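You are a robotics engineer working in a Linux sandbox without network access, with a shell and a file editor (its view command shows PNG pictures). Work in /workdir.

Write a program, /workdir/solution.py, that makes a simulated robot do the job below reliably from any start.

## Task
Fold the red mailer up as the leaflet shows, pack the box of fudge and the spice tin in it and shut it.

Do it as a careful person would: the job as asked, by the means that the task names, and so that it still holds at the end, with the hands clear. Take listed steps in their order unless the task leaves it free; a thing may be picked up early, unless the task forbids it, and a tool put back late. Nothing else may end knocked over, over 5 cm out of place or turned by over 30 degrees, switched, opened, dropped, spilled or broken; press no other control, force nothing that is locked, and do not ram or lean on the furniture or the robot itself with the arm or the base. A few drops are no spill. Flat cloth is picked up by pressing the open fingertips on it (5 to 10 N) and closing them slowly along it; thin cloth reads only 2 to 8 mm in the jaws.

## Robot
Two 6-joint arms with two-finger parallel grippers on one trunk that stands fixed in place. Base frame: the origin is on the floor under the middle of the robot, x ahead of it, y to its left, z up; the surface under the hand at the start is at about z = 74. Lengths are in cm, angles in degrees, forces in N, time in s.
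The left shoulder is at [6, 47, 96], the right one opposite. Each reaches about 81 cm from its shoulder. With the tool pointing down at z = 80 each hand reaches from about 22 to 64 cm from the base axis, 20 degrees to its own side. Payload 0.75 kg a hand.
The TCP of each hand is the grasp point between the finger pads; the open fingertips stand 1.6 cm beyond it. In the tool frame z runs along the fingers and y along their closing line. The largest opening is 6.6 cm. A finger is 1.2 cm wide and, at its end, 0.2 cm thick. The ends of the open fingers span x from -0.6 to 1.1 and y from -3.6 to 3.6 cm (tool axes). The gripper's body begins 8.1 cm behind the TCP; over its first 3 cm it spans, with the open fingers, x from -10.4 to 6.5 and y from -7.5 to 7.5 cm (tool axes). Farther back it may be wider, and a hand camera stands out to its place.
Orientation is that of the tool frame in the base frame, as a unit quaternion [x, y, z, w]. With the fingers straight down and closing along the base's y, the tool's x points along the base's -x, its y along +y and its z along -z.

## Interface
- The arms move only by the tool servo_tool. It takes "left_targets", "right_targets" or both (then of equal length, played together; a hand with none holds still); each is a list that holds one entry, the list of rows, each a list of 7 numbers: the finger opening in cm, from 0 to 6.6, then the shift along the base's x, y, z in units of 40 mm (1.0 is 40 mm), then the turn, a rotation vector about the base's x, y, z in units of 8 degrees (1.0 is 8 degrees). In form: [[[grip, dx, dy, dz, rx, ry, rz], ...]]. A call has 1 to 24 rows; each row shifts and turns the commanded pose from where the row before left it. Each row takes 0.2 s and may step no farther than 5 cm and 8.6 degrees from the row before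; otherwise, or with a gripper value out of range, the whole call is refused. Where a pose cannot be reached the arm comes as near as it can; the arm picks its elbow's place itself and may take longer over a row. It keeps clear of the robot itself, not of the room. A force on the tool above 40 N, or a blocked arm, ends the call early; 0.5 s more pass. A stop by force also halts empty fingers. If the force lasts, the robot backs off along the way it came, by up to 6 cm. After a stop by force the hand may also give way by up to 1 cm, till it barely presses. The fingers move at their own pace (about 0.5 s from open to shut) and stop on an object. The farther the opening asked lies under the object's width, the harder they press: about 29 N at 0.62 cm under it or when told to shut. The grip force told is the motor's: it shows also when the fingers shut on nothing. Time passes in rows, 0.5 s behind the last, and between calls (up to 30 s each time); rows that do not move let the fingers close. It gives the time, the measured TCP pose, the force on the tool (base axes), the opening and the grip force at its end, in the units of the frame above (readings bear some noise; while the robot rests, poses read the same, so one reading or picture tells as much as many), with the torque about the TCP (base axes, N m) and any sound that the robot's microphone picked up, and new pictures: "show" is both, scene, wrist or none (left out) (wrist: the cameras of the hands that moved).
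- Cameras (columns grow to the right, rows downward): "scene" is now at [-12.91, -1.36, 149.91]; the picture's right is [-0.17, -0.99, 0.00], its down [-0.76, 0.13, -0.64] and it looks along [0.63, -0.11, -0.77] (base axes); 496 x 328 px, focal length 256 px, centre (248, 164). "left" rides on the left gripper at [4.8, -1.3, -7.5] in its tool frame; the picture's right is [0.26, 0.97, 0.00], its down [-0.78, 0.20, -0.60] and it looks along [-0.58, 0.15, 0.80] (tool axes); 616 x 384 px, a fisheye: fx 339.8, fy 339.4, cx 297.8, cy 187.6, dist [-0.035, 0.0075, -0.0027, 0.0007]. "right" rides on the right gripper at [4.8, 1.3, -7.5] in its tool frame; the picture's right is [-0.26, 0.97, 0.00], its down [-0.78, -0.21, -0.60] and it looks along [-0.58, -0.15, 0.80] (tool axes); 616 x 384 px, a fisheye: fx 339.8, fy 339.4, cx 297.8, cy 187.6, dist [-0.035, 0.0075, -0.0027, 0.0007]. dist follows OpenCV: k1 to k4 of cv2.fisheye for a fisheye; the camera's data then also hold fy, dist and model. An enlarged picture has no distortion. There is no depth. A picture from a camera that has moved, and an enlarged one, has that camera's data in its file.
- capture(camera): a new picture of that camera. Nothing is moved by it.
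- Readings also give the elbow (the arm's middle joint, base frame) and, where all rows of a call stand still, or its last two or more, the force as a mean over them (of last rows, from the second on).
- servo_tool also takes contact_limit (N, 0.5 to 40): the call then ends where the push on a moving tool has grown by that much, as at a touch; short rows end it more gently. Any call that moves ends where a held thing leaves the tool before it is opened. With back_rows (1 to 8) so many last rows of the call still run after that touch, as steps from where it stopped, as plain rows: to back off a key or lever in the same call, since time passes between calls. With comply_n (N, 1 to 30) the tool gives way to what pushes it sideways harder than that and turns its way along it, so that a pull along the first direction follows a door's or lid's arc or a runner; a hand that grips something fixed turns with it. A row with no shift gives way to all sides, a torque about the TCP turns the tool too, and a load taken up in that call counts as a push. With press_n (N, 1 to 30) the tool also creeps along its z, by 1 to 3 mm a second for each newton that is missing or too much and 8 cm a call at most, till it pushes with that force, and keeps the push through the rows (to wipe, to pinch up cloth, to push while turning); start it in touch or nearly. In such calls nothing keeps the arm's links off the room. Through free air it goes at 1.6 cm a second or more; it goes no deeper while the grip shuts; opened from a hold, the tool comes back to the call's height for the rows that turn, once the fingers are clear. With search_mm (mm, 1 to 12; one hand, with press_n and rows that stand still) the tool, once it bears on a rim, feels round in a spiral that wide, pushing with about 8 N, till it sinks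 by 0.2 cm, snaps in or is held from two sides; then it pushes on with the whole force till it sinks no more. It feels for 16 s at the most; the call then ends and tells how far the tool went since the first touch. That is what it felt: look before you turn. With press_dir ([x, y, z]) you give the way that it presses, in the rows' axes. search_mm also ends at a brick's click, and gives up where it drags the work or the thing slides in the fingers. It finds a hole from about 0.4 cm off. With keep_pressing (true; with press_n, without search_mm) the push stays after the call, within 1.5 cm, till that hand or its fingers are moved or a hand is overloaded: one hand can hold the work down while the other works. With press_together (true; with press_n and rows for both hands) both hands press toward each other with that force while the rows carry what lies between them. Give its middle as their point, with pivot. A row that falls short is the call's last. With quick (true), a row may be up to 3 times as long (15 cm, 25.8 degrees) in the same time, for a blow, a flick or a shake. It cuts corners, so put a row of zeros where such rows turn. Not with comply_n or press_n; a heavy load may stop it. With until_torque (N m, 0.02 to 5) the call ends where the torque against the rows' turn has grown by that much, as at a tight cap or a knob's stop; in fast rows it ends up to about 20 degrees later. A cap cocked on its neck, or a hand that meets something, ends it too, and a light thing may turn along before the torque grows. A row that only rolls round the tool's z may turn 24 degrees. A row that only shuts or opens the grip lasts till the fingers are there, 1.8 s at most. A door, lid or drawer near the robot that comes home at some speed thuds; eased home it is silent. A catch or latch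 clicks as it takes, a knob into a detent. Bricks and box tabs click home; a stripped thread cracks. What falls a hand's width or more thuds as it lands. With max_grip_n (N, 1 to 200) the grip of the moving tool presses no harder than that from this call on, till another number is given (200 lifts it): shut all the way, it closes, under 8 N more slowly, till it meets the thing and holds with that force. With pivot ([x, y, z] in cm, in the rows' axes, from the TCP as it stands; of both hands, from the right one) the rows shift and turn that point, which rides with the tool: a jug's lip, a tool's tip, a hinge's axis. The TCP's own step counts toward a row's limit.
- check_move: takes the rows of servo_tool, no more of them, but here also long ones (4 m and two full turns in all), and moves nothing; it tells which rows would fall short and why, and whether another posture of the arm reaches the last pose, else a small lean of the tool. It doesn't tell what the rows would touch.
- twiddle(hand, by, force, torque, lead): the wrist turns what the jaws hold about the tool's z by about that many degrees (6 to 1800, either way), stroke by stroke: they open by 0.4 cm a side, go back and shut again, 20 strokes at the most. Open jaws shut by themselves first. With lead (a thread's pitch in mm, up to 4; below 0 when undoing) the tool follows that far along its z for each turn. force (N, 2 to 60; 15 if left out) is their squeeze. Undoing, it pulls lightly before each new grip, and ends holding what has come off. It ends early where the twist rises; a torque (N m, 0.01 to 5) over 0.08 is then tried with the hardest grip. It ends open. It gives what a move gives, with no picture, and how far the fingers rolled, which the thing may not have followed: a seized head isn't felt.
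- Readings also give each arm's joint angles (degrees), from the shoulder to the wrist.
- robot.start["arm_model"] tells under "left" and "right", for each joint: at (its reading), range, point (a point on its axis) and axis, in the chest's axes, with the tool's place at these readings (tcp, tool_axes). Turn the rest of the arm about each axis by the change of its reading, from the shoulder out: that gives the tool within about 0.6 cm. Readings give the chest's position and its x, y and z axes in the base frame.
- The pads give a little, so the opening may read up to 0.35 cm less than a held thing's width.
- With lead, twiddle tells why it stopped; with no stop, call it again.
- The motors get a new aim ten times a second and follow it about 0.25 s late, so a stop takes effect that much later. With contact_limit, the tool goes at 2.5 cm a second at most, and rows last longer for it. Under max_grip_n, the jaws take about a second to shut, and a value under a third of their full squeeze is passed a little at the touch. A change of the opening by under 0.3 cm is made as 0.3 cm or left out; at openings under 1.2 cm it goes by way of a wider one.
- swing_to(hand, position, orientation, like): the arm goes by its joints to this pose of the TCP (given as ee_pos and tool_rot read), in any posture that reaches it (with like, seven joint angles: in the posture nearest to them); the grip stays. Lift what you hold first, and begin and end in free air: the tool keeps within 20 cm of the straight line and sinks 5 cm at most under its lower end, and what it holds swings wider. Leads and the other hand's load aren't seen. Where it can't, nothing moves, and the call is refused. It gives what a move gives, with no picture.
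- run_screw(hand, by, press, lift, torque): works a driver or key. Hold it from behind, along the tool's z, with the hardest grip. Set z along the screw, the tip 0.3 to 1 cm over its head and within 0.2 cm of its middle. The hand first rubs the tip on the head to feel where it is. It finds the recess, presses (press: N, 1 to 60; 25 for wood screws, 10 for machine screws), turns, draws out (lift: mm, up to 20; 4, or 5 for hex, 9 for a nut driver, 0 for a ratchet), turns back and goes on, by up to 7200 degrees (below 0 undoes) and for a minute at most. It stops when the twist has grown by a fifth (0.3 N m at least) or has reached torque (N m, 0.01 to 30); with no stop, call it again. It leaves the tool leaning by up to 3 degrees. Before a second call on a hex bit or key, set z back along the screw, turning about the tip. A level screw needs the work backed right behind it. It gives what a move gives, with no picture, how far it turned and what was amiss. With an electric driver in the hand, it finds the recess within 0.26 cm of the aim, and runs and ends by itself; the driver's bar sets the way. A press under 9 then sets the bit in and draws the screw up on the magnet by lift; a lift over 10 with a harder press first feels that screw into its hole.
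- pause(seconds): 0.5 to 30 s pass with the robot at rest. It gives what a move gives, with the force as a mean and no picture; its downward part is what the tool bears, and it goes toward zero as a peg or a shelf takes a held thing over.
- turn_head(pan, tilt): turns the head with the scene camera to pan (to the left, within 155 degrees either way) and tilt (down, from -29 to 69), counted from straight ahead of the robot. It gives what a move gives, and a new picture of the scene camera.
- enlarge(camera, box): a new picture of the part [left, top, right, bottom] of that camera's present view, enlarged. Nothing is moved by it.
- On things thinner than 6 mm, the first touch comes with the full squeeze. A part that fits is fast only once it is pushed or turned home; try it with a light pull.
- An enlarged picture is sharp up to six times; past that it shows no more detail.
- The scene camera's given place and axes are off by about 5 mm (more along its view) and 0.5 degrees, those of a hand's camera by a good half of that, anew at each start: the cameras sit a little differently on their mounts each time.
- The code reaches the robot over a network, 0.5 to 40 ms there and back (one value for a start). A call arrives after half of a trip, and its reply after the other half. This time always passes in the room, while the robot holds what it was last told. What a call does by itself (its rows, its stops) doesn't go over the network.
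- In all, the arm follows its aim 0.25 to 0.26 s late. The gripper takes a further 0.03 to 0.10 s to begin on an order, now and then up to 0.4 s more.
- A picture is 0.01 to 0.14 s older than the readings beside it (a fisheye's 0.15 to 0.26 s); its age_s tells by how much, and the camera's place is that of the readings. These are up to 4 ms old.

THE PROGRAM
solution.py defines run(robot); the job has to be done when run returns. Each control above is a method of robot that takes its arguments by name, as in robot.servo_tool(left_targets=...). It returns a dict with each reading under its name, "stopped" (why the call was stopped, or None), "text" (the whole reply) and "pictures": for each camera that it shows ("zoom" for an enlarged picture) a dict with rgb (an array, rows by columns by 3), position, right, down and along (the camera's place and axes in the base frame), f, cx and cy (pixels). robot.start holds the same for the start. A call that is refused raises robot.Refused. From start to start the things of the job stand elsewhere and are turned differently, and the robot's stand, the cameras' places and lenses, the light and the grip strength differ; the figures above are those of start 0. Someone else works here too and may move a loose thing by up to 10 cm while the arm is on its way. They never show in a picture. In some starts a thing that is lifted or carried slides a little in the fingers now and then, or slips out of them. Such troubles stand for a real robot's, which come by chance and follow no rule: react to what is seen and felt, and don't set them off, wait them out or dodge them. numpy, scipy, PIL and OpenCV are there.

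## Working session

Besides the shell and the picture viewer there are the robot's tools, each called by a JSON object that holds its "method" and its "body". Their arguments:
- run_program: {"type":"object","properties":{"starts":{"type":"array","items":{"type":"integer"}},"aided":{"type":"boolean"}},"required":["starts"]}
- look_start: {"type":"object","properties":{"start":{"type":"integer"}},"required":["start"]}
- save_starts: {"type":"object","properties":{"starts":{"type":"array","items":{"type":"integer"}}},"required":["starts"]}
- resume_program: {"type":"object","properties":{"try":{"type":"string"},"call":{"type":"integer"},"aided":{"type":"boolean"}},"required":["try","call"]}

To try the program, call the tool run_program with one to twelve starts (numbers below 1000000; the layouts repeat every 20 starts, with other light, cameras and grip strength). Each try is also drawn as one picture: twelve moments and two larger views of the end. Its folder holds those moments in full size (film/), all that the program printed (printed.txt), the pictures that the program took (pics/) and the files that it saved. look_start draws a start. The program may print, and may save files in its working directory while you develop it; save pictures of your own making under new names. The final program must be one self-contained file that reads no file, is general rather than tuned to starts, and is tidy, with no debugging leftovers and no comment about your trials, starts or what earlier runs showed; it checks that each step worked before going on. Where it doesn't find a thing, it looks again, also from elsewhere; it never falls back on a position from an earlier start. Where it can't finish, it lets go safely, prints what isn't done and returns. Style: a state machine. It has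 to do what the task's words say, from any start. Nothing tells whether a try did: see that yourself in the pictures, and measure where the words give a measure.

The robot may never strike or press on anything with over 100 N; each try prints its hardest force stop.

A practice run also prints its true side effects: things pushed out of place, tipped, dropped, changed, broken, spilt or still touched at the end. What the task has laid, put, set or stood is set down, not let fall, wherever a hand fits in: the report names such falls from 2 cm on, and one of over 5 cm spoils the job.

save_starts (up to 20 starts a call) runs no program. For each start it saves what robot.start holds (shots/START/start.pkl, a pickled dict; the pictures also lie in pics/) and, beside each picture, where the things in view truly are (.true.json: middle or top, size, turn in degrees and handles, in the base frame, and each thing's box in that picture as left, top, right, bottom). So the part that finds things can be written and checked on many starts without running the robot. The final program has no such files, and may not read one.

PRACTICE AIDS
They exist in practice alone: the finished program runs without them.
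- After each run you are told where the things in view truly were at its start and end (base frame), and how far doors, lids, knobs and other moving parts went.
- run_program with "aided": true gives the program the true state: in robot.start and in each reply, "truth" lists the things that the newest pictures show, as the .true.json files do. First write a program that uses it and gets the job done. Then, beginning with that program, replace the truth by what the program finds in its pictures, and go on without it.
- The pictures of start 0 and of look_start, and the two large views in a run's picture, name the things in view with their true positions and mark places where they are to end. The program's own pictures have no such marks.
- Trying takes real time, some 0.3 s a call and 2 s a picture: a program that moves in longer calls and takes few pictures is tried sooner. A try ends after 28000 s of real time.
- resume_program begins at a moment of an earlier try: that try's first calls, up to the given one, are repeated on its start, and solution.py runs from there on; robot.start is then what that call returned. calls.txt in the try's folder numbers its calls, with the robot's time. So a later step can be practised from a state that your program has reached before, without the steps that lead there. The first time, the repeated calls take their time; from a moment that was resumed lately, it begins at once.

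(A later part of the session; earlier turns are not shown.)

```bash
cd /workdir && cat src/j_pack.py src/k_lid.py
```

```text
# --------------------------------------------------------------------------
# Picking the goods up and setting them down
# --------------------------------------------------------------------------
Grasp = namedtuple("Grasp", "hand item pitch")


def item_points(item):
    outline = np.array([a + (b - a) * f for a, b, _ in outline_edges(item.goods.outline)
                        for f in np.arange(0, 1, 1 / np.ceil(np.linalg.norm(b - a)))])
    return item.p + np.concatenate([np.c_[outline, np.full(len(outline), z * item.goods.height)] for z in (-0.5, 0.5)]) @ item.R.T


def holding(held, goal, unpitch=0.0):
    """The hand's pose that brings a held item to a goal."""
    R = goal.R @ rot_y(unpitch) @ held.R.T
    return goal.p - R @ held.p, R, SHUT


def from_shoulder(hand, point):
    return np.linalg.norm((point - SHOULDER[hand])[..., :2], axis=-1)


class Packing(Moves):
    """Moves on the fudge and the tin."""

    def __init__(self, rig):
        super().__init__(rig)
        self.items, self.carrier = {}, None

    def others(self, item):
        return [other for goods, other in self.items.items() if goods is not item.goods]

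    def sight(self, goods, near, radius):
        """Look for one of the goods round a point with the scene camera."""
        camera = self.eyes.zoom(np.array([*near[:2], TABLE]), radius + 6)
        item = find_item(camera, goods, (*near[:2], radius))
        return item and (fit_item(camera, item, [0.8, 0.8, 0, 0, 0, 8]) or item)

    def search(self, wanted):
        """Search the table for some goods with the scene camera, the hands aside, and then with the hands' cameras."""
        raised = {hand: moved(pose, [2.0, 20.0 * MIRROR[hand], 8.0]) for hand, pose in ASIDE.items()}
        for poses, cameras in ((ASIDE, ["scene"]), (raised, ["scene", *HANDS])):
            self.rig.travel(poses)
            for name in cameras:
                camera = self.eyes.zoom(np.array([38.0, 0.0, TABLE]), 42) if name == "scene" else self.eyes.hand(name)
                for goods in wanted:
                    item = find_item(camera, goods)
                    item = item and (self.sight(goods, item.p, 5.0) or (item if name in HANDS else None))
                    print("   search", name, goods.name, item and (f1(item.p), f1(item.yaw)))  # dev
                    if item:
                        self.items[goods] = item
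                wanted = [goods for goods in wanted if goods not in self.items]
                if not wanted:
                    return
        raise Trouble("did not find the " + " or the ".join(goods.name for goods in wanted))

    def sight_from(self, hand, item, radius):
        """Look for an item with a hand's camera, which also tells the hand's height; the item's turn changes as little as it can."""
        camera = self.eyes.hand(hand)
        seen = find_item(camera, item.goods, (*item.p[:2], radius))
        seen = seen and fit_item(camera, seen, [0.8, 0.8, 0.6, 0, 0, 8])
        if seen is None:
            raise Trouble(f"the {item.goods.name} is not where it was")
        self.rig[hand].base[2] += item.p[2] - seen.p[2]
        print("   height corrected by", f1(item.p[2] - seen.p[2], 2))  # dev
        return Item.lying(item.goods, *seen.p[:2], item.yaw + (wrap(seen.yaw - item.yaw, 180) if item.goods is FUDGE else 0))

    def finger_room(self, hand, item, pitch):
        """How far a hand that takes an item keeps from everything else; below 0 where it cannot reach."""
        pose = grasp_at(item, pitch)
        if not self.rig[hand].can_reach([pose, moved(pose, 4 * UP), moved(pose, 9 * UP)], 4):
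            return -1.0
        return min([self.mailer.clearance([pose, moved(pose, 5 * UP)]) - 1.0, self.room.gap(hand_cloud(pose)) - 0.5]
                   + [distance_to_hand(item_points(other), pose) for other in self.others(item)])

    def plan_grasp(self, item, hands=HANDS, pitches=(PITCH, 20.0, 27.0)):
        """The best way to take an item, which is turned to suit it, or None."""
        options = []
        for hand in hands:
            for turn in range(0, 360, 180 if item.goods is FUDGE else 15):
                turned = item.changed(np.array([0, 0, 0, 0, 0, turn]))
                for pitch in pitches:
                    room = self.finger_room(hand, turned, pitch)
                    if room > 0.3:
                        ease = joint_margin(self.rig[hand].joints(*grasp_at(turned, pitch)[:2]))
                        options.append((min(room, 2.0) + min(ease, 30) / 20 - pitch / 7, Grasp(hand, turned, pitch)))
                        break
        return max(options, key=lambda option: option[0])[1] if options else None

    def lies_safely(self, item, keep_out=None):
        """Whether an item would lie well on the table, clear of the other one and of some map cells."""
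        points = item_points(item)
        return (self.room.past_edge(points).max() < -2.0 and self.room.gap(points) > 2.5 and (keep_out is None or keep_out(points).min() > 3.0)
                and all(np.linalg.norm(points[:, None] - item_points(other), axis=-1).min() > 3.5 for other in self.others(item)))

    def find_spot(self, grasp, taker, pitches, keep_out=None):
        """The nearest place to set a grasped item down from which the hand `taker` can take it again, or None."""
        hand, item, pitch = grasp
        spots = np.stack(np.meshgrid(MAP_X[::4], MAP_Y[::4], [TABLE]), -1).reshape(-1, 3)
        spots = spots[(self.room.past_edge(spots) < -4.5) & (from_shoulder(hand, spots) < 60) & (from_shoulder(taker, spots) < 59)]
        for spot in sorted(spots, key=lambda spot: np.linalg.norm(spot - item.p)):
            away = np.degrees(np.arctan2(*(spot - SHOULDER[hand])[1::-1]))
            for turn in (0, 30, -30, 60, -60):
                placed = Item.lying(item.goods, *spot[:2], away + turn)
                if self.lies_safely(placed, keep_out) and self.finger_room(hand, placed, pitch) > 1.5 and self.plan_grasp(placed, [taker], pitches):
                    return placed
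        return None

    def holds(self, hand, goods):
        return abs(self.rig[hand].width - goods.width + 0.1) < 0.5

    def pick(self, grasp):
        """Take an item off the table; returns it in the tool's axes. Its place is forgotten until it is set down."""
        hand, item, pitch = grasp
        rig, arm = self.rig, self.rig[hand]
        del self.items[item.goods]
        self.withdraw(OTHER[hand])
        self.come_down({hand: grasp_at(item, pitch)}, above=5.5)
        for radius in (6.0, 1.5, 1.5):
            item = self.sight_from(hand, item, radius)
            off = grasp_at(item, pitch)[0] - arm.pose[0]
            print("   seen", f1(item.p, 2), f1(item.yaw), "off", f1(off, 2))  # dev
            if radius < 2 and abs(off @ item.R[:, 1]) < 0.25:
                break
            rig.line(hand, moved(grasp_at(item, pitch), 2.6 * UP), free=True, settle=1)
        rig.line(hand, moved(grasp_at(item, pitch), 0.5 * UP), step=0.5, free=True)
        self.push_down(hand, 3)
        self.note("on table")
        if arm.tips[2] > TABLE + 1.3:
            raise Trouble(f"a finger came down on the {item.goods.name}")
        rig.line(hand, moved(arm.pose, 0.25 * UP), free=True)
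        rig.follow({hand: [moved(arm.target, 0, SHUT)]}, settle=8, max_grip_n=item.goods.squeeze)
        self.note("gripped")
        if not self.holds(hand, item.goods):
            raise Trouble(f"the fingers missed the {item.goods.name}")
        p, R, _ = arm.pose
        held = Item(item.goods, [(item.p - p) @ R[:, 0], 0.0, PAD[2]], R.T @ item.R)
        self.carrier = hand
        rig.line(hand, moved(arm.target, 1.5 * UP), moved(arm.target, 3.2 * UP), free=True, carrying=True)
        return held

    def in_hand(self, hand, held):
        """The held item's place in the tool's axes as the hand's camera shows it."""
        camera = in_axes(self.eyes.hand(hand), *self.rig[hand].pose[:2])
        if not self.holds(hand, held.goods):
            raise Trouble(f"the {held.goods.name} slipped out of the fingers")
        seen = fit_item(camera, held, [0.7, 0.1, 0.3, 1.0, 7.0, 1.5])
        print("   in hand", f1(held.p, 2), "->", seen and (f1(seen.p, 2), f1(to_rotvec(held.R.T @ seen.R))))  # dev
        return seen or held

    def set_down(self, hand, *way):
        """Lower a held item along some poses and then till it rests, and let go."""
        rig, arm = self.rig, self.rig[hand]
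        if way:
            rig.line(hand, *way, step=0.6, carrying=True)
        self.push_down(hand, 3)
        self.note("set down")
        self.carrier = None
        rig.follow({hand: [moved(arm.target, 0, min(OPEN, arm.width + 0.8))]}, settle=3, max_grip_n=200)

    def transfer(self, grasp, spot):
        """Take an item, carry it low over the table and set it down at a spot."""
        hand = grasp.hand
        held = self.pick(grasp)
        pose = holding(held, spot)
        self.rig.follow({hand: self.route(hand, moved(pose, 3.4 * UP))}, free=True, carrying=True)
        if not self.holds(hand, spot.goods):
            raise Trouble(f"the {spot.goods.name} slipped out of the fingers")
        self.set_down(hand, moved(pose, 0.6 * UP))
        self.items[spot.goods] = spot
        self.let_go(hand, OPEN)
        self.note("transferred")

    def draw_near(self, item):
        """Hook two fingertips behind an item that lies too far off to take, and draw it within reach."""
        hand = min(HANDS, key=lambda hand: from_shoulder(hand, item.p))
        back, margin = toward_shoulder(hand, item.p), min(-self.room.past_edge(item.p), 6.0) - 0.5
        for length in (4.0, 6.0, 8.0, 10.0, 12.0, 15.0):
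            for turn in (0, 15, -15, 30, -30, 45, -45):
                way = rot_z(turn) @ back
                end = Item(item.goods, item.p + length * way, item.R)
                R = hand_frame(38 * back, np.cross(UP, way), back)
                behind = tips_at(item.p - 0.15 * UP - (((item.p - item.corners) @ way).max() + 2.0) * way, R, 3.0)
                if (from_shoulder(hand, end.p) < (58.0 if item.goods is FUDGE else 63.0) and -self.room.past_edge(end.p) > margin
                        and self.rig[hand].can_reach([behind, moved(behind, 8 * UP)]) and self.room.gap(hand_cloud(behind)) > 0.3
                        and all(np.linalg.norm(other.p - end.p) > 10.0 for other in self.others(item))):
                    del self.items[item.goods]
                    self.withdraw(OTHER[hand])
                    self.come_down({hand: behind}, above=0.3, height=82.0)
                    self.rig.line(hand, moved(behind, (length + 1.2) * way), moved(behind, length * way), step=0.5)
                    self.note("drawn")
                    self.withdraw(hand)
                    self.search([item.goods])
                    return
        raise Trouble(f"the {item.goods.name} is out of reach")

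    def shift(self, item, keep_out):
        """One step toward having an item clear of some map cells and easy to take: straight there, or by way of the other hand."""
        grasps = sorted(filter(None, (self.plan_grasp(item, [hand]) for hand in HANDS)), key=lambda grasp: grasp.pitch)
        options = [(grasp, grasp.hand, [PITCH], keep_out) for grasp in grasps] + [(grasp, OTHER[grasp.hand], [PITCH, 20.0], None) for grasp in grasps]
        for grasp, *wish in options:
            spot = self.find_spot(grasp, *wish)
            if spot:
                print("   shift", item.goods.name, grasp.hand, grasp.pitch, f1(item.p), "to", f1(spot.p), f1(spot.yaw), "for", wish[0])  # dev
                return self.transfer(grasp, spot)
        return self.draw_near(item)

    def pack(self, grasp):
        """Take an item, carry it over the side wall and set it down in the box."""
        hand, goods = grasp.hand, grasp.item.goods
        rig, arm, (U, V, _) = self.rig, self.rig[hand], self.mailer.axes.T
        held = self.in_hand(hand, self.pick(grasp))
        unpitch = next((a for a in (0, 5, 10, 15, 20, 25) for pose in [holding(held, packed(self.mailer, goods), a)]
                        if arm.can_reach([pose, moved(pose, 7 * UP)]) and pose[1][:, 2] @ V < sind(19)), 0)

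        def over(back, height):
            return moved(holding(held, packed(self.mailer, goods, back), unpitch), height * UP)

        beside = moved(over(2.0, 7.3), (17 * MIRROR[hand] - PACKED[goods][0]) * U)
        rig.follow({hand: self.route(hand, beside)}, free=True, carrying=True)
        rig.line(hand, over(2.0, 7.3), step=2.0, free=True, carrying=True)
        self.look(hand, loose={"lid": 4, "back": 1.5})
        held = self.in_hand(hand, held)
        self.set_down(hand, over(0.0, 7.3), over(0.0, 0.3), moved(over(0.0, 0.2), -0.6 * U * (goods is TIN)))
        inward = np.sign(PACKED[goods][2]) * U
        rig.line(hand, moved(arm.pose, 3.0 * UP + 0.45 * inward), moved(arm.pose, 8.5 * UP + 1.2 * inward - V), free=True)
        self.note("packed")


# --------------------------------------------------------------------------
# Shutting the lid
# --------------------------------------------------------------------------
class Closing(Moves):
    """Moves on the lid, its wings and its flap."""

    def hold_lid(self, side):
        """Pinch the standing lid from the side, over its flat wing."""
        hand = HAND_OF[side]
        ready, near, *hold = wing_sweep(self.mailer, side, ((8.5, 2.5, 5.0), (-1.8, 2.5, 5.0), (-1.8, 0.8, 1.6), (-1.8, 0.0, SHUT)))
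        self.travel({hand: ready})
        self.rig.line(hand, near, step=1.5, free=True)
        self.rig.line(hand, *hold, step=0.5, settle=4, max_grip_n=200)
        self.note("lid held")
        self.check_pinch(hand, "the lid", 1)

    def fold_wing(self, side):
        """Sweep a wing over and pinch it to the lid."""
        hand = HAND_OF[side]
        ready, *sweep = wing_sweep(self.mailer, side, ((8.0, -2.8, 1.5), *SWEEP))
        self.travel({hand: ready})
        self.rig.line(hand, sweep[0], step=1.5, free=True)
        self.rig.follow({hand: through(sweep[:-1], 0.8)})
        self.rig.line(hand, sweep[-1], step=0.5, settle=3, max_grip_n=200)
        self.note("wing pinched")
        self.check_pinch(hand, "the wing", 2)
        self.expect({"wing " + side: 170.0})

    def leave_lid(self, side, *steps):
        self.rig.line(HAND_OF[side], *wing_sweep(self.mailer, side, steps), step=0.9, free=True)
        self.expect({"wing " + side: min(self.mailer.angles["wing " + side], 94.0)})
        self.note("lid left")

    def fold_flap(self):
        """With the lid held: sweep the flap over and keep it and the lid in a wedge."""
        beside, *sweep = flap_sweep(self.mailer)
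        self.travel({"left": beside})
        self.rig.line("left", sweep[0], step=1.5, free=True)
        for part in (sweep[:4], sweep[3:5], sweep[4:], [sweep[-1], wedge(self.mailer, self.mailer.angles["lid"])]):
            self.rig.follow({"left": through(part, 0.8)}, settle=1)
        self.expect({"flap": FLAP_ANGLE - 3})
        self.note("flap")

    def hold_wall_top(self):
        self.come_down({"right": wall_top(self.mailer)}, above=0.5)
        self.rig.press("right", 4)
        self.rig.press("right", 15, keep_pressing=True)
        self.note("wall top held")

    def lower_lid(self):
        """Lower the lid in the wedge till the flap is behind the front wall, and push it on down."""
        m, lead = self.mailer, np.zeros(3)
        for angles in (range(4, 49, 4), range(51, 61, 3), range(62, 71, 2)):
            self.rig.follow({"left": [moved(wedge(m, angle), lead) for angle in angles]}, settle=1)
            lead = self.rig.insist("left", wedge(m, angles[-1]), lead)
            print("   lead", f1(lead, 2))  # dev
            self.note("lowering")
        if np.linalg.norm(wedge(m, 70)[0] - self.rig["left"].pose[0]) > 0.8:
            raise Trouble("something keeps the lid from going down")
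        for steps in (((70, 5.7, -15, 5.2), (73, 6.0, -8)), ((80, 6.4, 0), (88, 6.8, 6))):
            self.rig.line("left", *[moved(on_lid(m, *step), lead * UP) for step in steps], step=0.5)
            self.note("shutting")
        self.rise("left", height=TABLE + 10.5)
        self.expect({"lid": 85.0, "flap": 92.0, "wing L": 90.0, "wing R": 90.0})

    def press_lid(self):
        """Press the lid home near its front edge."""
        arm = self.rig["left"]
        self.come_down({"left": lid_front(self.mailer)}, above=2.2, height=85.0)
        self.rig.line("left", moved(arm.target, -2.0 * UP), step=0.3)
        self.push_down("left", 6)
        self.push_down("left", 14, rows=10)
        self.rig.call("pause", seconds=15)
        self.note("pressed")
        self.let_go("left")
        self.expect({"lid": 90.0, "flap": 90.0})

    def see_lid(self):
        """Find the lid's and the flap's angle in a view from the side."""
        self.rise("left", height=88.0)
        self.travel({"left": side_view(self.mailer)})
        options = [self.mailer.changed(angles={"lid": lid, "flap": flap}) for lid in range(90, 0, -3) for flap in ((92, 55) if lid < 70 else (92,))]
        self.mailer = best_match(options, [self.eyes.hand("left")])
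        self.note(f"lid seen {self.mailer.angles['lid']} {self.mailer.angles['flap']}")
```

```bash
cd /workdir && cat src/l_job.py; cat dev/fake.py dev/build.sh dev/e0.py dev/l.sh
```

```text
# --------------------------------------------------------------------------
# The job as a state machine
# --------------------------------------------------------------------------
ATTEMPTS = 4
STANDING = {"lid": 4, "back": 1.5}


class Job(Folding, Packing, Closing):
    """Each state starts and ends with the hands free, checks its own result and names the next state."""

    def survey(self):
        """find the mailer and the goods"""
        for pan in (3, 28, -22):
            blank = find_mailer(self.eyes.turn_head(pan, 54), Mailer(35, 10, -90), 180)
            if blank:
                break
        else:
            raise Trouble("did not find the mailer")
        self.mailer = self.eyes.calibrate(blank, ASIDE)
        self.items = {}
        self.search([FUDGE, TIN])
        self.rig.travel(ASIDE)
        self.room = Room(self.eyes.scene(), self.mailer, self.items.values())
        self.plan = Plan(self.rig, self.room)
        return self.clear_table

    def find_goods(self):
        missing = [goods for goods in PACKED if goods not in self.items]
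        if missing:
            self.withdraw(*HANDS)
            self.search(missing)

    def clear_table(self):
        """set the goods aside"""
        self.find_goods()
        keep_out = Distances(self.plan.swept(self.mailer))
        for _ in range(9):
            in_the_way = [item for item in self.items.values() if keep_out(item_points(item)).min() < 1.0]
            if not in_the_way:
                self.withdraw(*HANDS)
                self.look(slack=1.5)
                return self.front_wall
            self.shift(min(in_the_way, key=lambda item: from_shoulder("left", item.p)), keep_out)
        raise Trouble("could not make room for the mailer")

    def front_wall(self):
        """fold the front wall up"""
        self.bring("front wall")
        self.pin(FRONT_PINS[0])
        self.pry("right", FRONT_EDGE)
        self.let_go("left")
        self.look(slack=1.2, loose={"front": 8})
        self.pin(FRONT_PINS[1])
        self.crease("right", FRONT_WALL, FRONT_CREASE, 30)
        self.expect({"front ear L": -12.0, "front ear R": -12.0})
        self.let_go("left")
        self.withdraw("left")
        self.look(slack=1.2, loose={"front": 12, "front ear L": 5, "front ear R": 5})
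        if self.mailer.angles["front"] < 60:
            raise Trouble("the front wall did not stay up")
        self.expect({"front": FRONT_REST})
        return self.front_ears

    def front_ears(self):
        """fold the front ears in"""
        if not self.rig["right"].can_reach(front_pinch(self.mailer, "R")):
            self.bring("left front ear")
        self.pinch_front_wall("R")
        self.carry(["right"], "left front ear")
        self.look(slack=1.2)
        self.fold_front_ear("L")
        self.look(loose={"front ear L": 10})
        self.pinch_front_wall("L")
        self.release_front_wall("R")
        self.carry(["left"], "right front ear")
        self.look(slack=1.2)
        self.fold_front_ear("R")
        self.carry(["left"], "back ears")
        self.release_front_wall("L")
        self.withdraw(*HANDS)
        self.look(slack=1.2, loose={"front ear L": 5, "front ear R": 10})
        if min(self.mailer.angles["front ear " + side] for side in SIDES) < 75:
            raise Trouble("a front ear did not stay in")
        return self.back_ears

    def back_ears(self):
        """fold the back ears in"""
        for side, hand in reversed(HAND_OF.items()):
            fold = BACK_EARS[side]
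            if self.mailer.angles[fold.name] < 75:
                self.bring("back ears")
                self.pin(EAR_PINS[side])
                self.pry(hand, fold)
                self.crease(hand, fold, EAR_CREASE, 3)
                self.let_go(OTHER[hand])
                self.withdraw(*HANDS)
                self.look(slack=1.2, loose={fold.name: 10})
                if self.mailer.angles[fold.name] < 75:
                    raise Trouble("a back ear did not stay in")
        return self.left_side

    def left_side(self):
        """fold the back wall and the left wall"""
        if self.mailer.angles["back"] < 25:
            self.bring("back ears")
            self.pinch_back_ears(FIRST_PINCHES)
            self.turn_back_wall(HANDS, BACK_HALFWAY, 8, BACK_HALFWAY + 1)
            self.carry(HANDS, "left side")
            self.let_go("left", 2.4)
            self.look(slack=1.2, loose={"back": 4})
        else:
            self.bring("left side")
        self.pinch_back_ears({"L": SECOND_PINCH})
        self.let_go("right", 2.4)
        self.come_down({"right": astride(self.mailer, "R", CARD, 3.0, 0.4)}, above=0.5)
        self.push_down("right", 4)
        self.hold_down("right", 18)
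        self.note("astride")
        self.turn_back_wall(["left"], 89, 1.3, 64)
        self.clamp_ears()
        self.let_go("left", 2.4, 88.0)
        self.expect({"back ear L": 93.0})
        heard = self.rig.clicks
        self.raise_side("L")
        self.roll_side("L")
        self.seat_wall("L", heard)
        self.let_go("right", 2.4)
        self.let_go("left", 2.4)
        self.withdraw(*HANDS)
        self.look(slack=1.5, loose=STANDING)
        return self.right_side

    def right_side(self):
        """fold the right wall"""
        self.bring("right side")
        self.come_down({"left": wall_pinch(self.mailer, "L", 0.8, 2.6)}, above=0.3, height=84.0)
        self.rig.line("left", wall_pinch(self.mailer, "L", 0.8, 1.5), step=0.3)
        self.clamp("left")
        self.check_pinch("left", "the left wall", 3)
        heard = self.rig.clicks
        self.raise_side("R")
        self.roll_side("R")
        self.let_go("left", 2.4)
        self.seat_wall("R", heard)
        self.let_go("right", 2.4)
        self.withdraw(*HANDS)
        self.look(slack=1.5, loose=STANDING)
        return self.pack_goods

    def in_box(self, item):
        return (np.abs((item.p - self.mailer.at(0, 0)) @ self.mailer.axes)[:2] < [7.0, 4.0]).all()

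    def pack_goods(self):
        """pack the fudge and the tin"""
        self.find_goods()
        for _ in range(12):
            waiting = [self.items[goods] for goods in PACKED if not self.in_box(self.items[goods])]
            if not waiting:
                return self.shut_lid
            ready = [hand for hand in HANDS if self.plan.suits("pack " + hand, self.mailer)]
            grasp = self.plan_grasp(waiting[0], ready, (PITCH, 20.0)) or self.plan_grasp(waiting[0], HANDS, (PITCH, 20.0))
            if grasp is None:
                self.shift(waiting[0], Distances(grown(footprint(self.mailer.corners()), 6.0)))
                continue
            if grasp.hand not in ready:
                inside = {goods: self.mailer.axes.T @ (item.p - self.mailer.at(0, 0)) for goods, item in self.items.items() if self.in_box(item)}
                self.bring("pack " + grasp.hand)
                self.items.update({goods: Item(goods, self.mailer.at(*spot), self.items[goods].R) for goods, spot in inside.items()})
                continue
            goods = grasp.item.goods
            self.pack(grasp)
            self.withdraw(grasp.hand)
            self.look(slack=1.2, loose=STANDING)
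            self.items[goods] = packed(self.mailer, goods)
        raise Trouble("could not pack the goods")

    def shut_lid(self):
        """fold the wings and the flap in and shut the lid"""
        self.bring("lid")
        self.expect({"back": 90.0, "lid": 0.0})
        self.hold_lid("L")
        self.look()
        self.fold_wing("R")
        self.leave_lid("L", (-1.8, 2.0, 4.0), (8.0, 2.0, 4.0))
        self.look()
        self.fold_wing("L")
        self.leave_lid("L", *LEAVING)
        self.look()
        self.fold_flap()
        self.leave_lid("R", *LEAVING)
        self.look()
        self.hold_wall_top()
        self.lower_lid()
        self.let_go("right")
        self.withdraw("right")
        return self.press_home

    def press_home(self):
        """press the lid home"""
        self.look(slack=1.2)
        self.press_lid()
        self.see_lid()
        self.withdraw(*HANDS)
        if self.mailer.angles["lid"] < 84:
            raise Trouble("the lid did not stay down")
        return None

    def let_everything_go(self):
        """Set down what is carried, open the fingers and take the hands away."""
        if self.carrier and self.rig[self.carrier].width > 3.0:
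            self.push_down(self.carrier, 3, rows=24)
            self.set_down(self.carrier)
        self.carrier = None
        for hand in HANDS:
            self.let_go(hand, min(OPEN, self.rig[hand].width + 1.6), 86.0)
        if self.room:
            self.withdraw(*HANDS)

    def recover(self):
        """After a trouble: free the hands and see how things lie now."""
        try:
            self.let_everything_go()
            if self.room:
                self.look(slack=2.0, loose={name: 8 for name, angle in self.mailer.angles.items() if 0 < angle and abs(angle - 90) > 1.5})
        except Trouble as trouble:
            print(f"Trouble while letting go: {trouble}.")

    def run(self):
        state, failures = self.survey, 0
        while state:
            try:
                state, failures = state(), 0
            except Trouble as trouble:
                print(f"Trouble at '{state.__doc__}': {trouble}.")
                failures += 1
                self.recover()
                if failures == ATTEMPTS:
                    print(f"Not done: {state.__doc__}, and all that follows.")
                    return
        print("The mailer is folded, packed and shut.")


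def run(robot):
    Job(Rig(robot)).run()
# kinematic stand-in for the robot, to catch program, reach and clearance errors offline
exec(open('/workdir/dev/t_room.py').read().split("if __name__")[0])
import traceback
V=len(sys.argv)>2
class Fake:
    def __init__(s,start):
        s.start=start; s.t=0; s.r={k:v for k,v in s.start.items() if k!='pictures'}; s.n=0
        s.pose={h:(np.array(s.r[h+'_ee_pos']),Rotation.from_quat(s.r[h+'_tool_rot']).as_matrix()) for h in HANDS}
        s.reset()
    def reset(s): s.mingap=9; s.minplat=9; s.minroom=9; s.minjoint=99; s.near={}
    def reply(s):
        for h in HANDS: s.r[h+'_ee_pos']=list(s.pose[h][0]); s.r[h+'_tool_rot']=list(Rotation.from_matrix(s.pose[h][1]).as_quat())
        s.n+=1; return {**s.r,'t':round(s.t,1),'stopped':None,'text':''}
    def servo_tool(s,left_targets=None,right_targets=None,**kw):
        T={'left':left_targets,'right':right_targets}; n=len((left_targets or right_targets)[0]); assert n<=24
        for k in range(n):
            for h in HANDS:
                if T[h]:
                    r=np.array(T[h][0][k]); assert np.linalg.norm(r[1:4])*4<5 and np.linalg.norm(r[4:])*8<8.6 and 0<=r[0]<=6.6,r
                    s.pose[h]=(s.pose[h][0]+4*r[1:4],from_rotvec(8*r[4:])@s.pose[h][1]); s.r[h+'_grip_width']=r[0]
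                    if kw.get('press_n') and k==0:
                        p,R=s.pose[h]; z=(p+R@TIP)[2]-TABLE-CARD-0.5*abs(R[2,0])-(r[0]/2+0.1)*abs(R[2,1])
                        if 0<z<1.5: s.pose[h]=(p-z*UP,R)
            P=[(*s.pose[h],s.r[h+'_grip_width']) for h in HANDS]; s.mingap=min(s.mingap,hands_gap(*P)); s.minplat=min(s.minplat,*map(platform_gap,P))
            s.minjoint=min(s.minjoint,*[joint_margin(inverse(h,*s.pose[h])) for h in HANDS])
            if J.room: s.minroom=min(s.minroom,*[J.room.gap(hand_cloud(p)) for p in P])
            for h,p in zip(HANDS,P):
                for it in J.items.values():
                    if T[h] and not J.in_box(it):
                        d=distance_to_hand(item_points(it),p)
                        if d<0.3: s.near[h[0]+':'+it.goods.name]=round(min(d,s.near.get(h[0]+':'+it.goods.name,9)),1)
                if V and T[h] and J.mailer:
                    for nm,(R,t) in J.mailer.panel_poses().items():
                        if R[2,2]<0.9:
                            d=distance_to_hand(PANEL_GRID[nm]@R.T+t,p)-CARD/2
                            if d<0.4: s.near[h[0]+':'+nm]=round(min(d,s.near.get(h[0]+':'+nm,9)),1)
        s.t+=0.2*n+0.5; return s.reply()
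    def pause(s,seconds): s.t+=seconds; return s.reply()
STICTION[:]=0
sag=lambda h,q: np.zeros(6)
_print=print
def print(*a,**k):
    if not str(a[0]).startswith(('   touch','   seen')): _print(*a,**k)
def fnote(self,tag=''):
    bad=fake.mingap<0.5 or fake.minplat<0.9 or fake.minroom<0.3 or fake.minjoint<2 or fake.near
    if V or bad: print('  ',tag,'t',round(fake.t),'gap',round(fake.mingap,1),'plat',round(fake.minplat,1),'room',round(fake.minroom,1),'joint',round(fake.minjoint),fake.near or '',f1([self.mailer.x,self.mailer.y,self.mailer.yaw]))
    fake.reset()
    if tag=='dragged': self.rig.clicks+=1
    if tag=='sliding': global SL; SL+=1
    if tag=='drawn': L=sys._getframe(1).f_locals; WORLD[L['item'].goods]=L['end']; print('   drawn',f1(L['item'].p),f1(L['end'].p))
    if tag=='transferred': L=sys._getframe(1).f_locals; WORLD[L['spot'].goods]=L['spot']
Moves.note=fnote
def flift(self,hand,fold,last,force):
    first=max(0,edge_angle(self.mailer,fold))
    self.rig.line(hand,*[finger_at(self.mailer,fold,a,0,min(1.2,fold.length*sind(first)-0.3)*(first>0)+0.3*(first==0)*-1) for a in np.linspace(first,last,4)]); self.note('lifted'); return True
Folding.lift_edge=flift
def flook(self,*a,**k): global LOOKS; LOOKS+=1+len(a)
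Moves.look=flook
Moves.check_pinch=lambda *a: None
Packing.sight_from=lambda s,h,i,r: i
Packing.holds=lambda *a: True
Packing.in_hand=lambda s,h,held: held
def fsearch(self,wanted):
    self.rig.travel(ASIDE)
    for g in wanted: self.items[g]=WORLD[g]
Packing.search=fsearch
Eyes.turn_head=lambda s,*a: cam
Eyes.scene=lambda s: cam
Eyes.calibrate=lambda s,b,a: b
_rec=Job.recover
def frec(self):
    print('   at',' > '.join(f'{f.name}' for f in traceback.extract_tb(sys.exc_info()[2])[1:])); raise StopIteration
Job.recover=frec
Eyes.hand=lambda s,h: None
best_match=lambda o,c: o[0]
for n in eval(sys.argv[1]):
    S,cam,m,items,room=start_room(n); WORLD={i.goods:i for i in items}; fake=Fake(S); J=Job(Rig(fake)); LOOKS=SL=0; t0=time.time()
    print('== layout',n,f1([m.x,m.y,m.yaw]))
    try: J.run()
    except StopIteration: pass
    print('   t',round(fake.t),'calls',fake.n,'pics',LOOKS,'slides',SL,'cpu',round(time.time()-t0),flush=True)
#!/bin/bash
cd /workdir; cat src/[a-y]_*.py dev/aid.py dev/aid2.py "$@" dev/watchdog.py > solution.py; python3 -m py_compile solution.py && echo built
WALL=9000
#!/bin/bash
# l.sh RUNDIR [from-mark [to-mark]]: log without noise
f=/workdir/runs/$1/log.txt
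if [ -n "$3" ]; then sed -n "/MARK $2/,/MARK $3/p" $f; elif [ -n "$2" ]; then sed -n "/MARK $2/,\$p" $f; else cat $f; fi | grep -v -e '^  File' -e '^ t=[0-9.]*$' -e '^    [a-zA-Z~^(]' -e '^     *[~^]' -e '^      risen' -e '   touch' -e 'height corr' -e 'held thing left' -e '^   .servo_tool' | sed -e 's/ e([-0-9. ]*)//g' -e 's/ mis=0.0[0-9]//' -e 's/\.0, /, /g' | cut -c1-${W:-220}
```

```bash
cd /workdir && cat dev/aid.py dev/aid2.py dev/watchdog.py dev/t_terms.py; sed -n 1,40p dev/t_room.py
```

```text
# ---- development aids
import os, pickle, json
np.set_printoptions(precision=2, suppress=True, linewidth=220)
NUM=int(os.getcwd().split('start')[-1].split('_')[0]) if 'start' in os.getcwd() else 0
NAMES={'front wall':'front','back wall':'back','lid':'lid','tuck flap':'flap'}
for _w,_s in (('left','L'),('right','R')):
    for _a,_b in (('back ear','back ear'),('front ear','front ear'),('outer wall','outer'),('wall top','top'),('inner wall','inner'),('lid wing','wing')): NAMES[f'{_w} {_a}']=f'{_b} {_s}'
def truth(r): return {NAMES.get(t['name'].replace('red mailer ',''),t['name']):t for t in (r or {}).get('truth',[])}
def true_mailer(r):
    T=truth(r); m=T['red mailer']; return Mailer(*m['centre'][:2],m['yaw'],{n:t['now'] for n,t in T.items() if 'now' in t})
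SEEN={}
def f1(v,n=1): return '('+' '.join(f'{x:.{n}f}' for x in np.atleast_1d(v))+')'
def report(r,tag=''):
    T=truth(r); o=tag
    if 'red mailer' in T:
        m=T['red mailer']; M=(*m['centre'],m['yaw'],m['tilt'])
        if SEEN.get('M')!=M: o+=f" || M={M}"; SEEN['M']=M
    for n in sorted(T):
        if 'now' in T[n] and abs(T[n]['now']-SEEN.get(n,0))>0.6: o+=f" | {n} {T[n]['now']}"; SEEN[n]=T[n]['now']
    print(o)
def say(rig,tag='',hands=HANDS):
    o=f"{tag} t={rig.time}"
    for h in hands:
        a=rig[h]; p=a.tips
        if np.linalg.norm(p-SEEN.get(h,0))>0.12 or abs(a.width-SEEN.get(h+'g',0))>0.15:
            o+=f" | {h[0]} {f1(p-[0,0,TABLE],2)} e{f1(a.pose[0]-a.target[0],2)} F{f1(a.force,0)} g{a.width:.2f}"; SEEN[h]=p; SEEN[h+'g']=a.width
    return o

_report=report
def report(r,tag=''):
    T=truth(r)
    for n in ('box of fudge','spice tin'):
        if n in T:
            M=(*T[n]['centre'],T[n].get('yaw'),T[n].get('tilt'))
            if SEEN.get(n)!=M: tag+=f' || {n[-3:]}={M}'; SEEN[n]=M
    _report(r,tag)
def _note(self,tag):
    o=say(self.rig,tag)
    if tag in globals().get('PICTURES',()) or globals().get('PICTURES')=='all': self.eyes.zoom(self.mailer.at(0,4,3),17)
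    report(self.rig.reply,o)
_look=Moves.look
def _look2(self,*hands,**k):
    old=self.mailer
    try: _look(self,*hands,**k)
    finally:
        m=self.mailer; sh,cnt,mis=getattr(self.eyes,'last',([],[],0)); T=truth(self.rig.reply); M=T.get('red mailer')
        o=f"   look {''.join(h[0] for h in hands)} {m.x:.2f} {m.y:.2f} {m.yaw:.1f} moved {m.x-old.x:.2f} {m.y-old.y:.2f} {m.yaw-old.yaw:.1f} n={cnt} mis={mis:.2f} "+' '.join(f1(s[:3],2) for s in sh[1:])
        if M: o+=f" ERR {m.x-M['centre'][0]:.2f} {m.y-M['centre'][1]:.2f} {wrap(m.yaw-M['yaw']):.1f}"
        o+=' '+', '.join(f"{n} {m.angles[n]:.0f}/{T.get(n,{}).get('now','?')}" for n in k.get('loose') or {})
        report(self.rig.reply,o)
Moves.note=_note; Moves.look=_look2
CALLS=[0]
class _P(pickle.Pickler):
    def persistent_id(self,o):
        if o is FUDGE: return 'FUDGE'
        if o is TIN: return 'TIN'
        if o is ROBOT: return 'ROBOT'
        if isinstance(o,type) and globals().get(o.__name__) is o: return o.__name__
class _U(pickle.Unpickler):
    def persistent_load(self,pid): return globals()[pid]
def mark(J,tag):
    rig=J.rig; rig.call('pause',seconds=0.5); t=rig.reply['t']; m=J.mailer
    print('#### MARK',tag,'t',t,'call',CALLS[0],'wall',round(time.time()-T0),'cpu',round(time.process_time()),m and f1([m.x,m.y,m.yaw]),flush=True); rig.reply=None
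    with open(f'/workdir/dev/state/{NUM}_{t:.1f}.pkl','wb') as f: _P(f).dump((J,tag,CALLS[0]))
import time, glob, functools
T0=time.time()
def _marked(f):
    @functools.wraps(f)
    def g(self):
        if self.room and not globals().pop('RESUMED',0): mark(self,f.__name__)
        return f(self)
    return g
STATES=[n for n,f in vars(Job).items() if callable(f) and f.__doc__ and f.__doc__[0].islower()]
for _n in STATES: setattr(Job,_n,_marked(getattr(Job,_n)))
def run(robot):
    global ROBOT,RESUMED
    ROBOT=robot; t=robot.start['t']
    if t==0: J=Job(Rig(robot))
    else:
        f=min(glob.glob(f'/workdir/dev/state/{NUM}_*.pkl'),key=lambda f: abs(float(f.split('_')[-1][:-4])-t)); print('resuming',f,t)
        J,tag,CALLS[0]=_U(open(f,'rb')).load(); J.rig.reply=robot.start; RESUMED=1
        for a in J.rig.arms.values(): a.read(robot.start)
        if 'on_resume' in globals(): on_resume(J)
        first=J.survey
        def again():
            del J.survey
            return getattr(J,tag)
        J.survey=again
    J.run(); print('END t',J.rig.time,'calls',CALLS[0],'wall',round(time.time()-T0))
_call=Rig.call
def _logged(self,tool,**a):
    r=_call(self,tool,**a); CALLS[0]+=1
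    odd=[l for l in r.get('text','').split('\n') if l.strip() and not any(l.startswith(k) for k in ('t:','left_','right_','chest','head','left joints','right joints','picture','stops so far')) and 'it has an f, cx' not in l and l.strip()!='taken']
    if odd or globals().get('VERBOSE'):
        hs=[h for h in HANDS if h+'_targets' in a]
        print(f"   [{tool} t={r.get('t')} rows={len(a[hs[0]+'_targets'][0]) if hs else 0}]",*[f"{h[0]} tips={self[h].tips} F={self[h].force} g={self[h].width}" for h in hs],*['\n      >> '+l[:400] for l in odd])
    return r
Rig.call=_logged
_survey=Job.survey
@functools.wraps(_survey)
def _survey2(self):
    n=_survey(self); m=self.mailer
    report(self.rig.reply,f'surveyed {f1([m.x,m.y,m.yaw],2)} '+' '.join(f1([*i.p[:2],i.yaw]) for i in self.items.values()))
    print('   places',{k:f1([p.x,p.y,p.yaw],0)+f'{self.plan.ease(k,p):.1f}' for k,p in self.plan.places.items()})
    print('   zero',*[f1(self.rig[h].zero)+f1(self.rig[h].base) for h in HANDS])
    return n
Job.survey=_survey2
_recover=Job.recover
def _recover2(self):
    import traceback,sys
    print('   at',' > '.join(f'{f.name}' for f in traceback.extract_tb(sys.exc_info()[2])[1:] if f.name not in('g','_look2')))
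    self.note('trouble')
    if globals().get('STOP'): raise SystemExit
    _recover(self)
Job.recover=_recover2

# ---- development watchdog
import signal, faulthandler, sys, traceback
_run=run
def run(robot):
    real=sys.stdout; sys.stdout=open('log.txt','w',buffering=1)
    limit=globals().get('WALL',900)
    def boom(*a): raise TimeoutError('wall limit')
    try:
        signal.signal(signal.SIGALRM,boom); signal.alarm(limit)
    except ValueError: print('no alarm')
    try: faulthandler.dump_traceback_later(limit+90,exit=True,file=open('hang.txt','w'))
    except Exception as e: print('no faulthandler',e)
    try: _run(robot)
    except BaseException: traceback.print_exc(file=sys.stdout)
    finally:
        signal.alarm(0); faulthandler.cancel_dump_traceback_later()
        if 'finish' in globals(): finish()
    sys.stdout.close(); sys.stdout=real
import sys; ARGS=sys.argv[1:]
exec(open('/workdir/dev/t_room.py').read().split("if __name__")[0])
def terms(P,name,place):
    st=STAGES[name]; o=f"{name} {place.x:.0f},{place.y:.0f},{place.yaw:.0f}: card {P.card_gap(laid(st.card,place)):.1f} sup {-P.room.past_edge(laid(st.supports,place)).max():.1f}"
    for k,(h,pose) in enumerate(st.poses):
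        pose=carried(pose,ORIGIN,place); q=P.rig[h].joints(*pose[:2])
        if q is None: o+=f' {h[0]}{k}:far'; continue
        for tag,v in (('j',joint_margin(q)/4),('p',platform_gap(pose)-0.6),('o',P.room.gap(hand_cloud(pose)))):
            if v<1.8: o+=f' {h[0]}{k}{tag}:{v:.1f}'
    return o
for n in map(int,ARGS):
    S,cam,m,items,room=start_room(n); P=Plan(rig,room); print('layout',n)
    for k,p in P.places.items():
        if P.ease(k,p)<1.8: print('  ',terms(P,k,p))
exec(open('/workdir/dev/off.py').read())
import time
def things(n,c='scene'):
    return {t['name']:t for t in json.load(open(f'/workdir/shots/{n}/pics/000_{c}.true.json'))['things']}
def start_room(n):
    S=pickle.load(open(f'/workdir/shots/{n}/start.pkl','rb')); T=things(n)|things(n,'right')
    cam=smoothed(S['pictures']['scene']); m=find_mailer(cam,Mailer(35,10,-90),180); g=table_gains(cam,m); cam=smoothed(S['pictures']['scene'],g)
    items=[Item.lying(G,*T[G.name]['centre'][:2],T[G.name]['yaw']) for G in (FUDGE,TIN)]
    # paint the hands out
    hand=cv2.dilate((is_hand(cam['image'])).astype(np.uint8),np.ones((5,5),np.uint8)); rows=project(cam,np.array([40,0,74.]))[1]; hand[int(rows):]=0
    from scipy.ndimage import distance_transform_edt
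    idx=distance_transform_edt(hand,return_indices=True)[1]; cam['image']=cam['image'][idx[0],idx[1]]
    return S,cam,m,items,Room(cam,m,items)
def draw(cam,room,k=1.6):
    v=np.nan_to_num(top_view(cam)).clip(0,255).astype(np.uint8)[...,::-1].copy(); v[room.past_edge.values>0]//=3; v[room.to_things.values<=0]=(255,0,255)
    return cv2.resize(v[::-1,::-1],None,fx=k,fy=k,interpolation=cv2.INTER_NEAREST)
if __name__=='__main__':
    tiles=[]
    for n in range(20):
        S,cam,m,items,room=start_room(n); t=things(n)['red mailer']; print(n,np.round([m.x-t['centre'][0],m.y-t['centre'][1],m.yaw-t['yaw']],1),end='; ')
        tiles.append(draw(cam,room,1.5)); cv2.putText(tiles[-1],str(n),(3,15),0,0.6,(0,255,255),2)
    cv2.imwrite('/tmp/top.png',np.vstack([np.hstack(tiles[i:i+4]) for i in range(0,len(tiles),4)]))
```

```bash
cd /workdir && timeout 200 python3 dev/t_terms.py 13 2>&1 | tail -40
```

```text
layout 13
```

```bash
cd /workdir && timeout 300 python3 dev/fake.py "[13]" v 2>&1 | tail -32 | cut -c1-230
```

```text
   lifted t 417 gap 9 plat 3.4 room 9 joint 20  (36.0 6.0 -85.0)
   upright t 424 gap 0.6 plat 3.4 room 9 joint 24  (36.0 6.0 -85.0)
   raised t 430 gap 0.6 plat 3.4 room 9 joint 29  (36.0 6.0 -85.0)
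   top folded t 440 gap 0.7 plat 3.4 room 9 joint 26 {'r:front ear R': 0.4} (36.0 6.0 -85.0)
   side raised t 443 gap 1.0 plat 3.4 room 9 joint 26 {'r:front ear R': 0.4} (36.0 6.0 -85.0)
   down t 456 gap 0.8 plat 3.4 room 9 joint 17 {'r:inner R': -1.3, 'r:outer R': -0.0, 'r:top R': 0.0} (36.0 6.0 -85.0)
   rolled t 463 gap 0.8 plat 3.4 room 9 joint 17 {'r:outer R': 0.0, 'r:top R': 0.0, 'r:inner R': -1.3, 'r:back ear R': 0.1, 'r:front ear R': 0.1} (36.0 6.0 -85.0)
   squeezed t 470 gap 2.3 plat 3.4 room 9 joint 20 {'l:back ear L': -0.1, 'l:front ear L': -0.1, 'l:outer L': -0.5, 'l:top L': -0.5, 'l:inner L': -0.5, 'r:back ear R': -0.1, 'r:front ear R': -0.5, 'r:outer R': -0.6, 'r:top R': -0.
   dragged t 472 gap 5.2 plat 4.4 room 9 joint 20 {'r:back ear R': -0.3, 'r:front ear R': -0.8, 'r:outer R': -0.6, 'r:top R': -0.6, 'r:inner R': -1.3} (36.0 6.0 -85.0)
   carried t 500 gap 2.6 plat 3.9 room 9 joint 20 {'r:back ear R': -0.2, 'r:front ear R': -0.6, 'r:outer R': -0.3, 'r:top R': -1.0, 'r:inner R': -1.0, 'l:back ear L': 0.1, 'l:front ear L': -0.3, 'l:outer L': -0.5, 'l:top L': -0.5,
   on table t 523 gap 9 plat 3.9 room 6.2 joint 11 {'l:back ear L': 0.1, 'l:front ear L': -0.1, 'l:outer L': -0.5, 'l:top L': -0.5, 'l:inner L': -0.5} (36.0 0.0 -85.0)
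   gripped t 526 gap 9 plat 9 room 6.2 joint 11  (36.0 0.0 -85.0)
   set down t 543 gap 9 plat 4.1 room 6.2 joint 11  (36.0 0.0 -85.0)
   packed t 548 gap 9 plat 4.1 room 9 joint 15  (36.0 0.0 -85.0)
   shift spice tin right 27.0 (59.1 -10.1 75.0) to (56.0 -17.0 75.0) (61.0) for right
   on table t 568 gap 9 plat 6.3 room 3.7 joint 8  (36.0 0.0 -85.0)
   gripped t 571 gap 9 plat 9 room 3.7 joint 8  (36.0 0.0 -85.0)
   set down t 578 gap 9 plat 9 room 5.0 joint 9  (36.0 0.0 -85.0)
   transferred t 582 gap 9 plat 9 room 8.9 joint 18  (36.0 0.0 -85.0)
   on table t 590 gap 9 plat 9 room 7.9 joint 13  (36.0 0.0 -85.0)
   gripped t 594 gap 9 plat 9 room 7.9 joint 13  (36.0 0.0 -85.0)
   set down t 615 gap 9 plat 4.2 room 7.9 joint 13  (36.0 0.0 -85.0)
   packed t 619 gap 9 plat 4.2 room 9 joint 14  (36.0 0.0 -85.0)
   carried t 645 gap 9 plat 3.9 room 9 joint 21 {'l:back ear L': -0.4, 'l:front ear L': -0.2, 'l:outer L': -0.7, 'l:top L': -0.6, 'l:inner L': -0.6, 'l:wing L': -0.7, 'l:lid': -0.4} (35.5 0.0 -100.0)
   lid held t 669 gap 9 plat 5.3 room 9 joint 26 {'l:back ear L': 0.1, 'l:front ear L': -0.1, 'l:outer L': -0.5, 'l:top L': -0.5, 'l:inner L': -0.5, 'l:lid': -0.1, 'l:wing L': -0.1} (35.5 0.0 -100.0)
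   wing pinched t 685 gap 9 plat 8.9 room 9 joint 15 {'r:wing R': -0.4, 'r:lid': -0.4} (35.5 0.0 -100.0)
   lid left t 688 gap 9 plat 9 room 9 joint 18 {'l:lid': -0.1, 'l:wing L': -0.1} (35.5 0.0 -100.0)
   wing pinched t 696 gap 9 plat 9 room 8.5 joint 18 {'l:wing L': -0.4, 'l:lid': -0.4} (35.5 0.0 -100.0)
   lid left t 699 gap 9 plat 9 room 9 joint 18 {'l:lid': -0.4, 'l:wing L': -0.4} (35.5 0.0 -100.0)
Trouble at 'fold the wings and the flap in and shut the lid': a way is out of the left hand's reach.
   at shut_lid > fold_flap > line > follow
   t 707 calls 308 pics 47 slides 1 cpu 17
```

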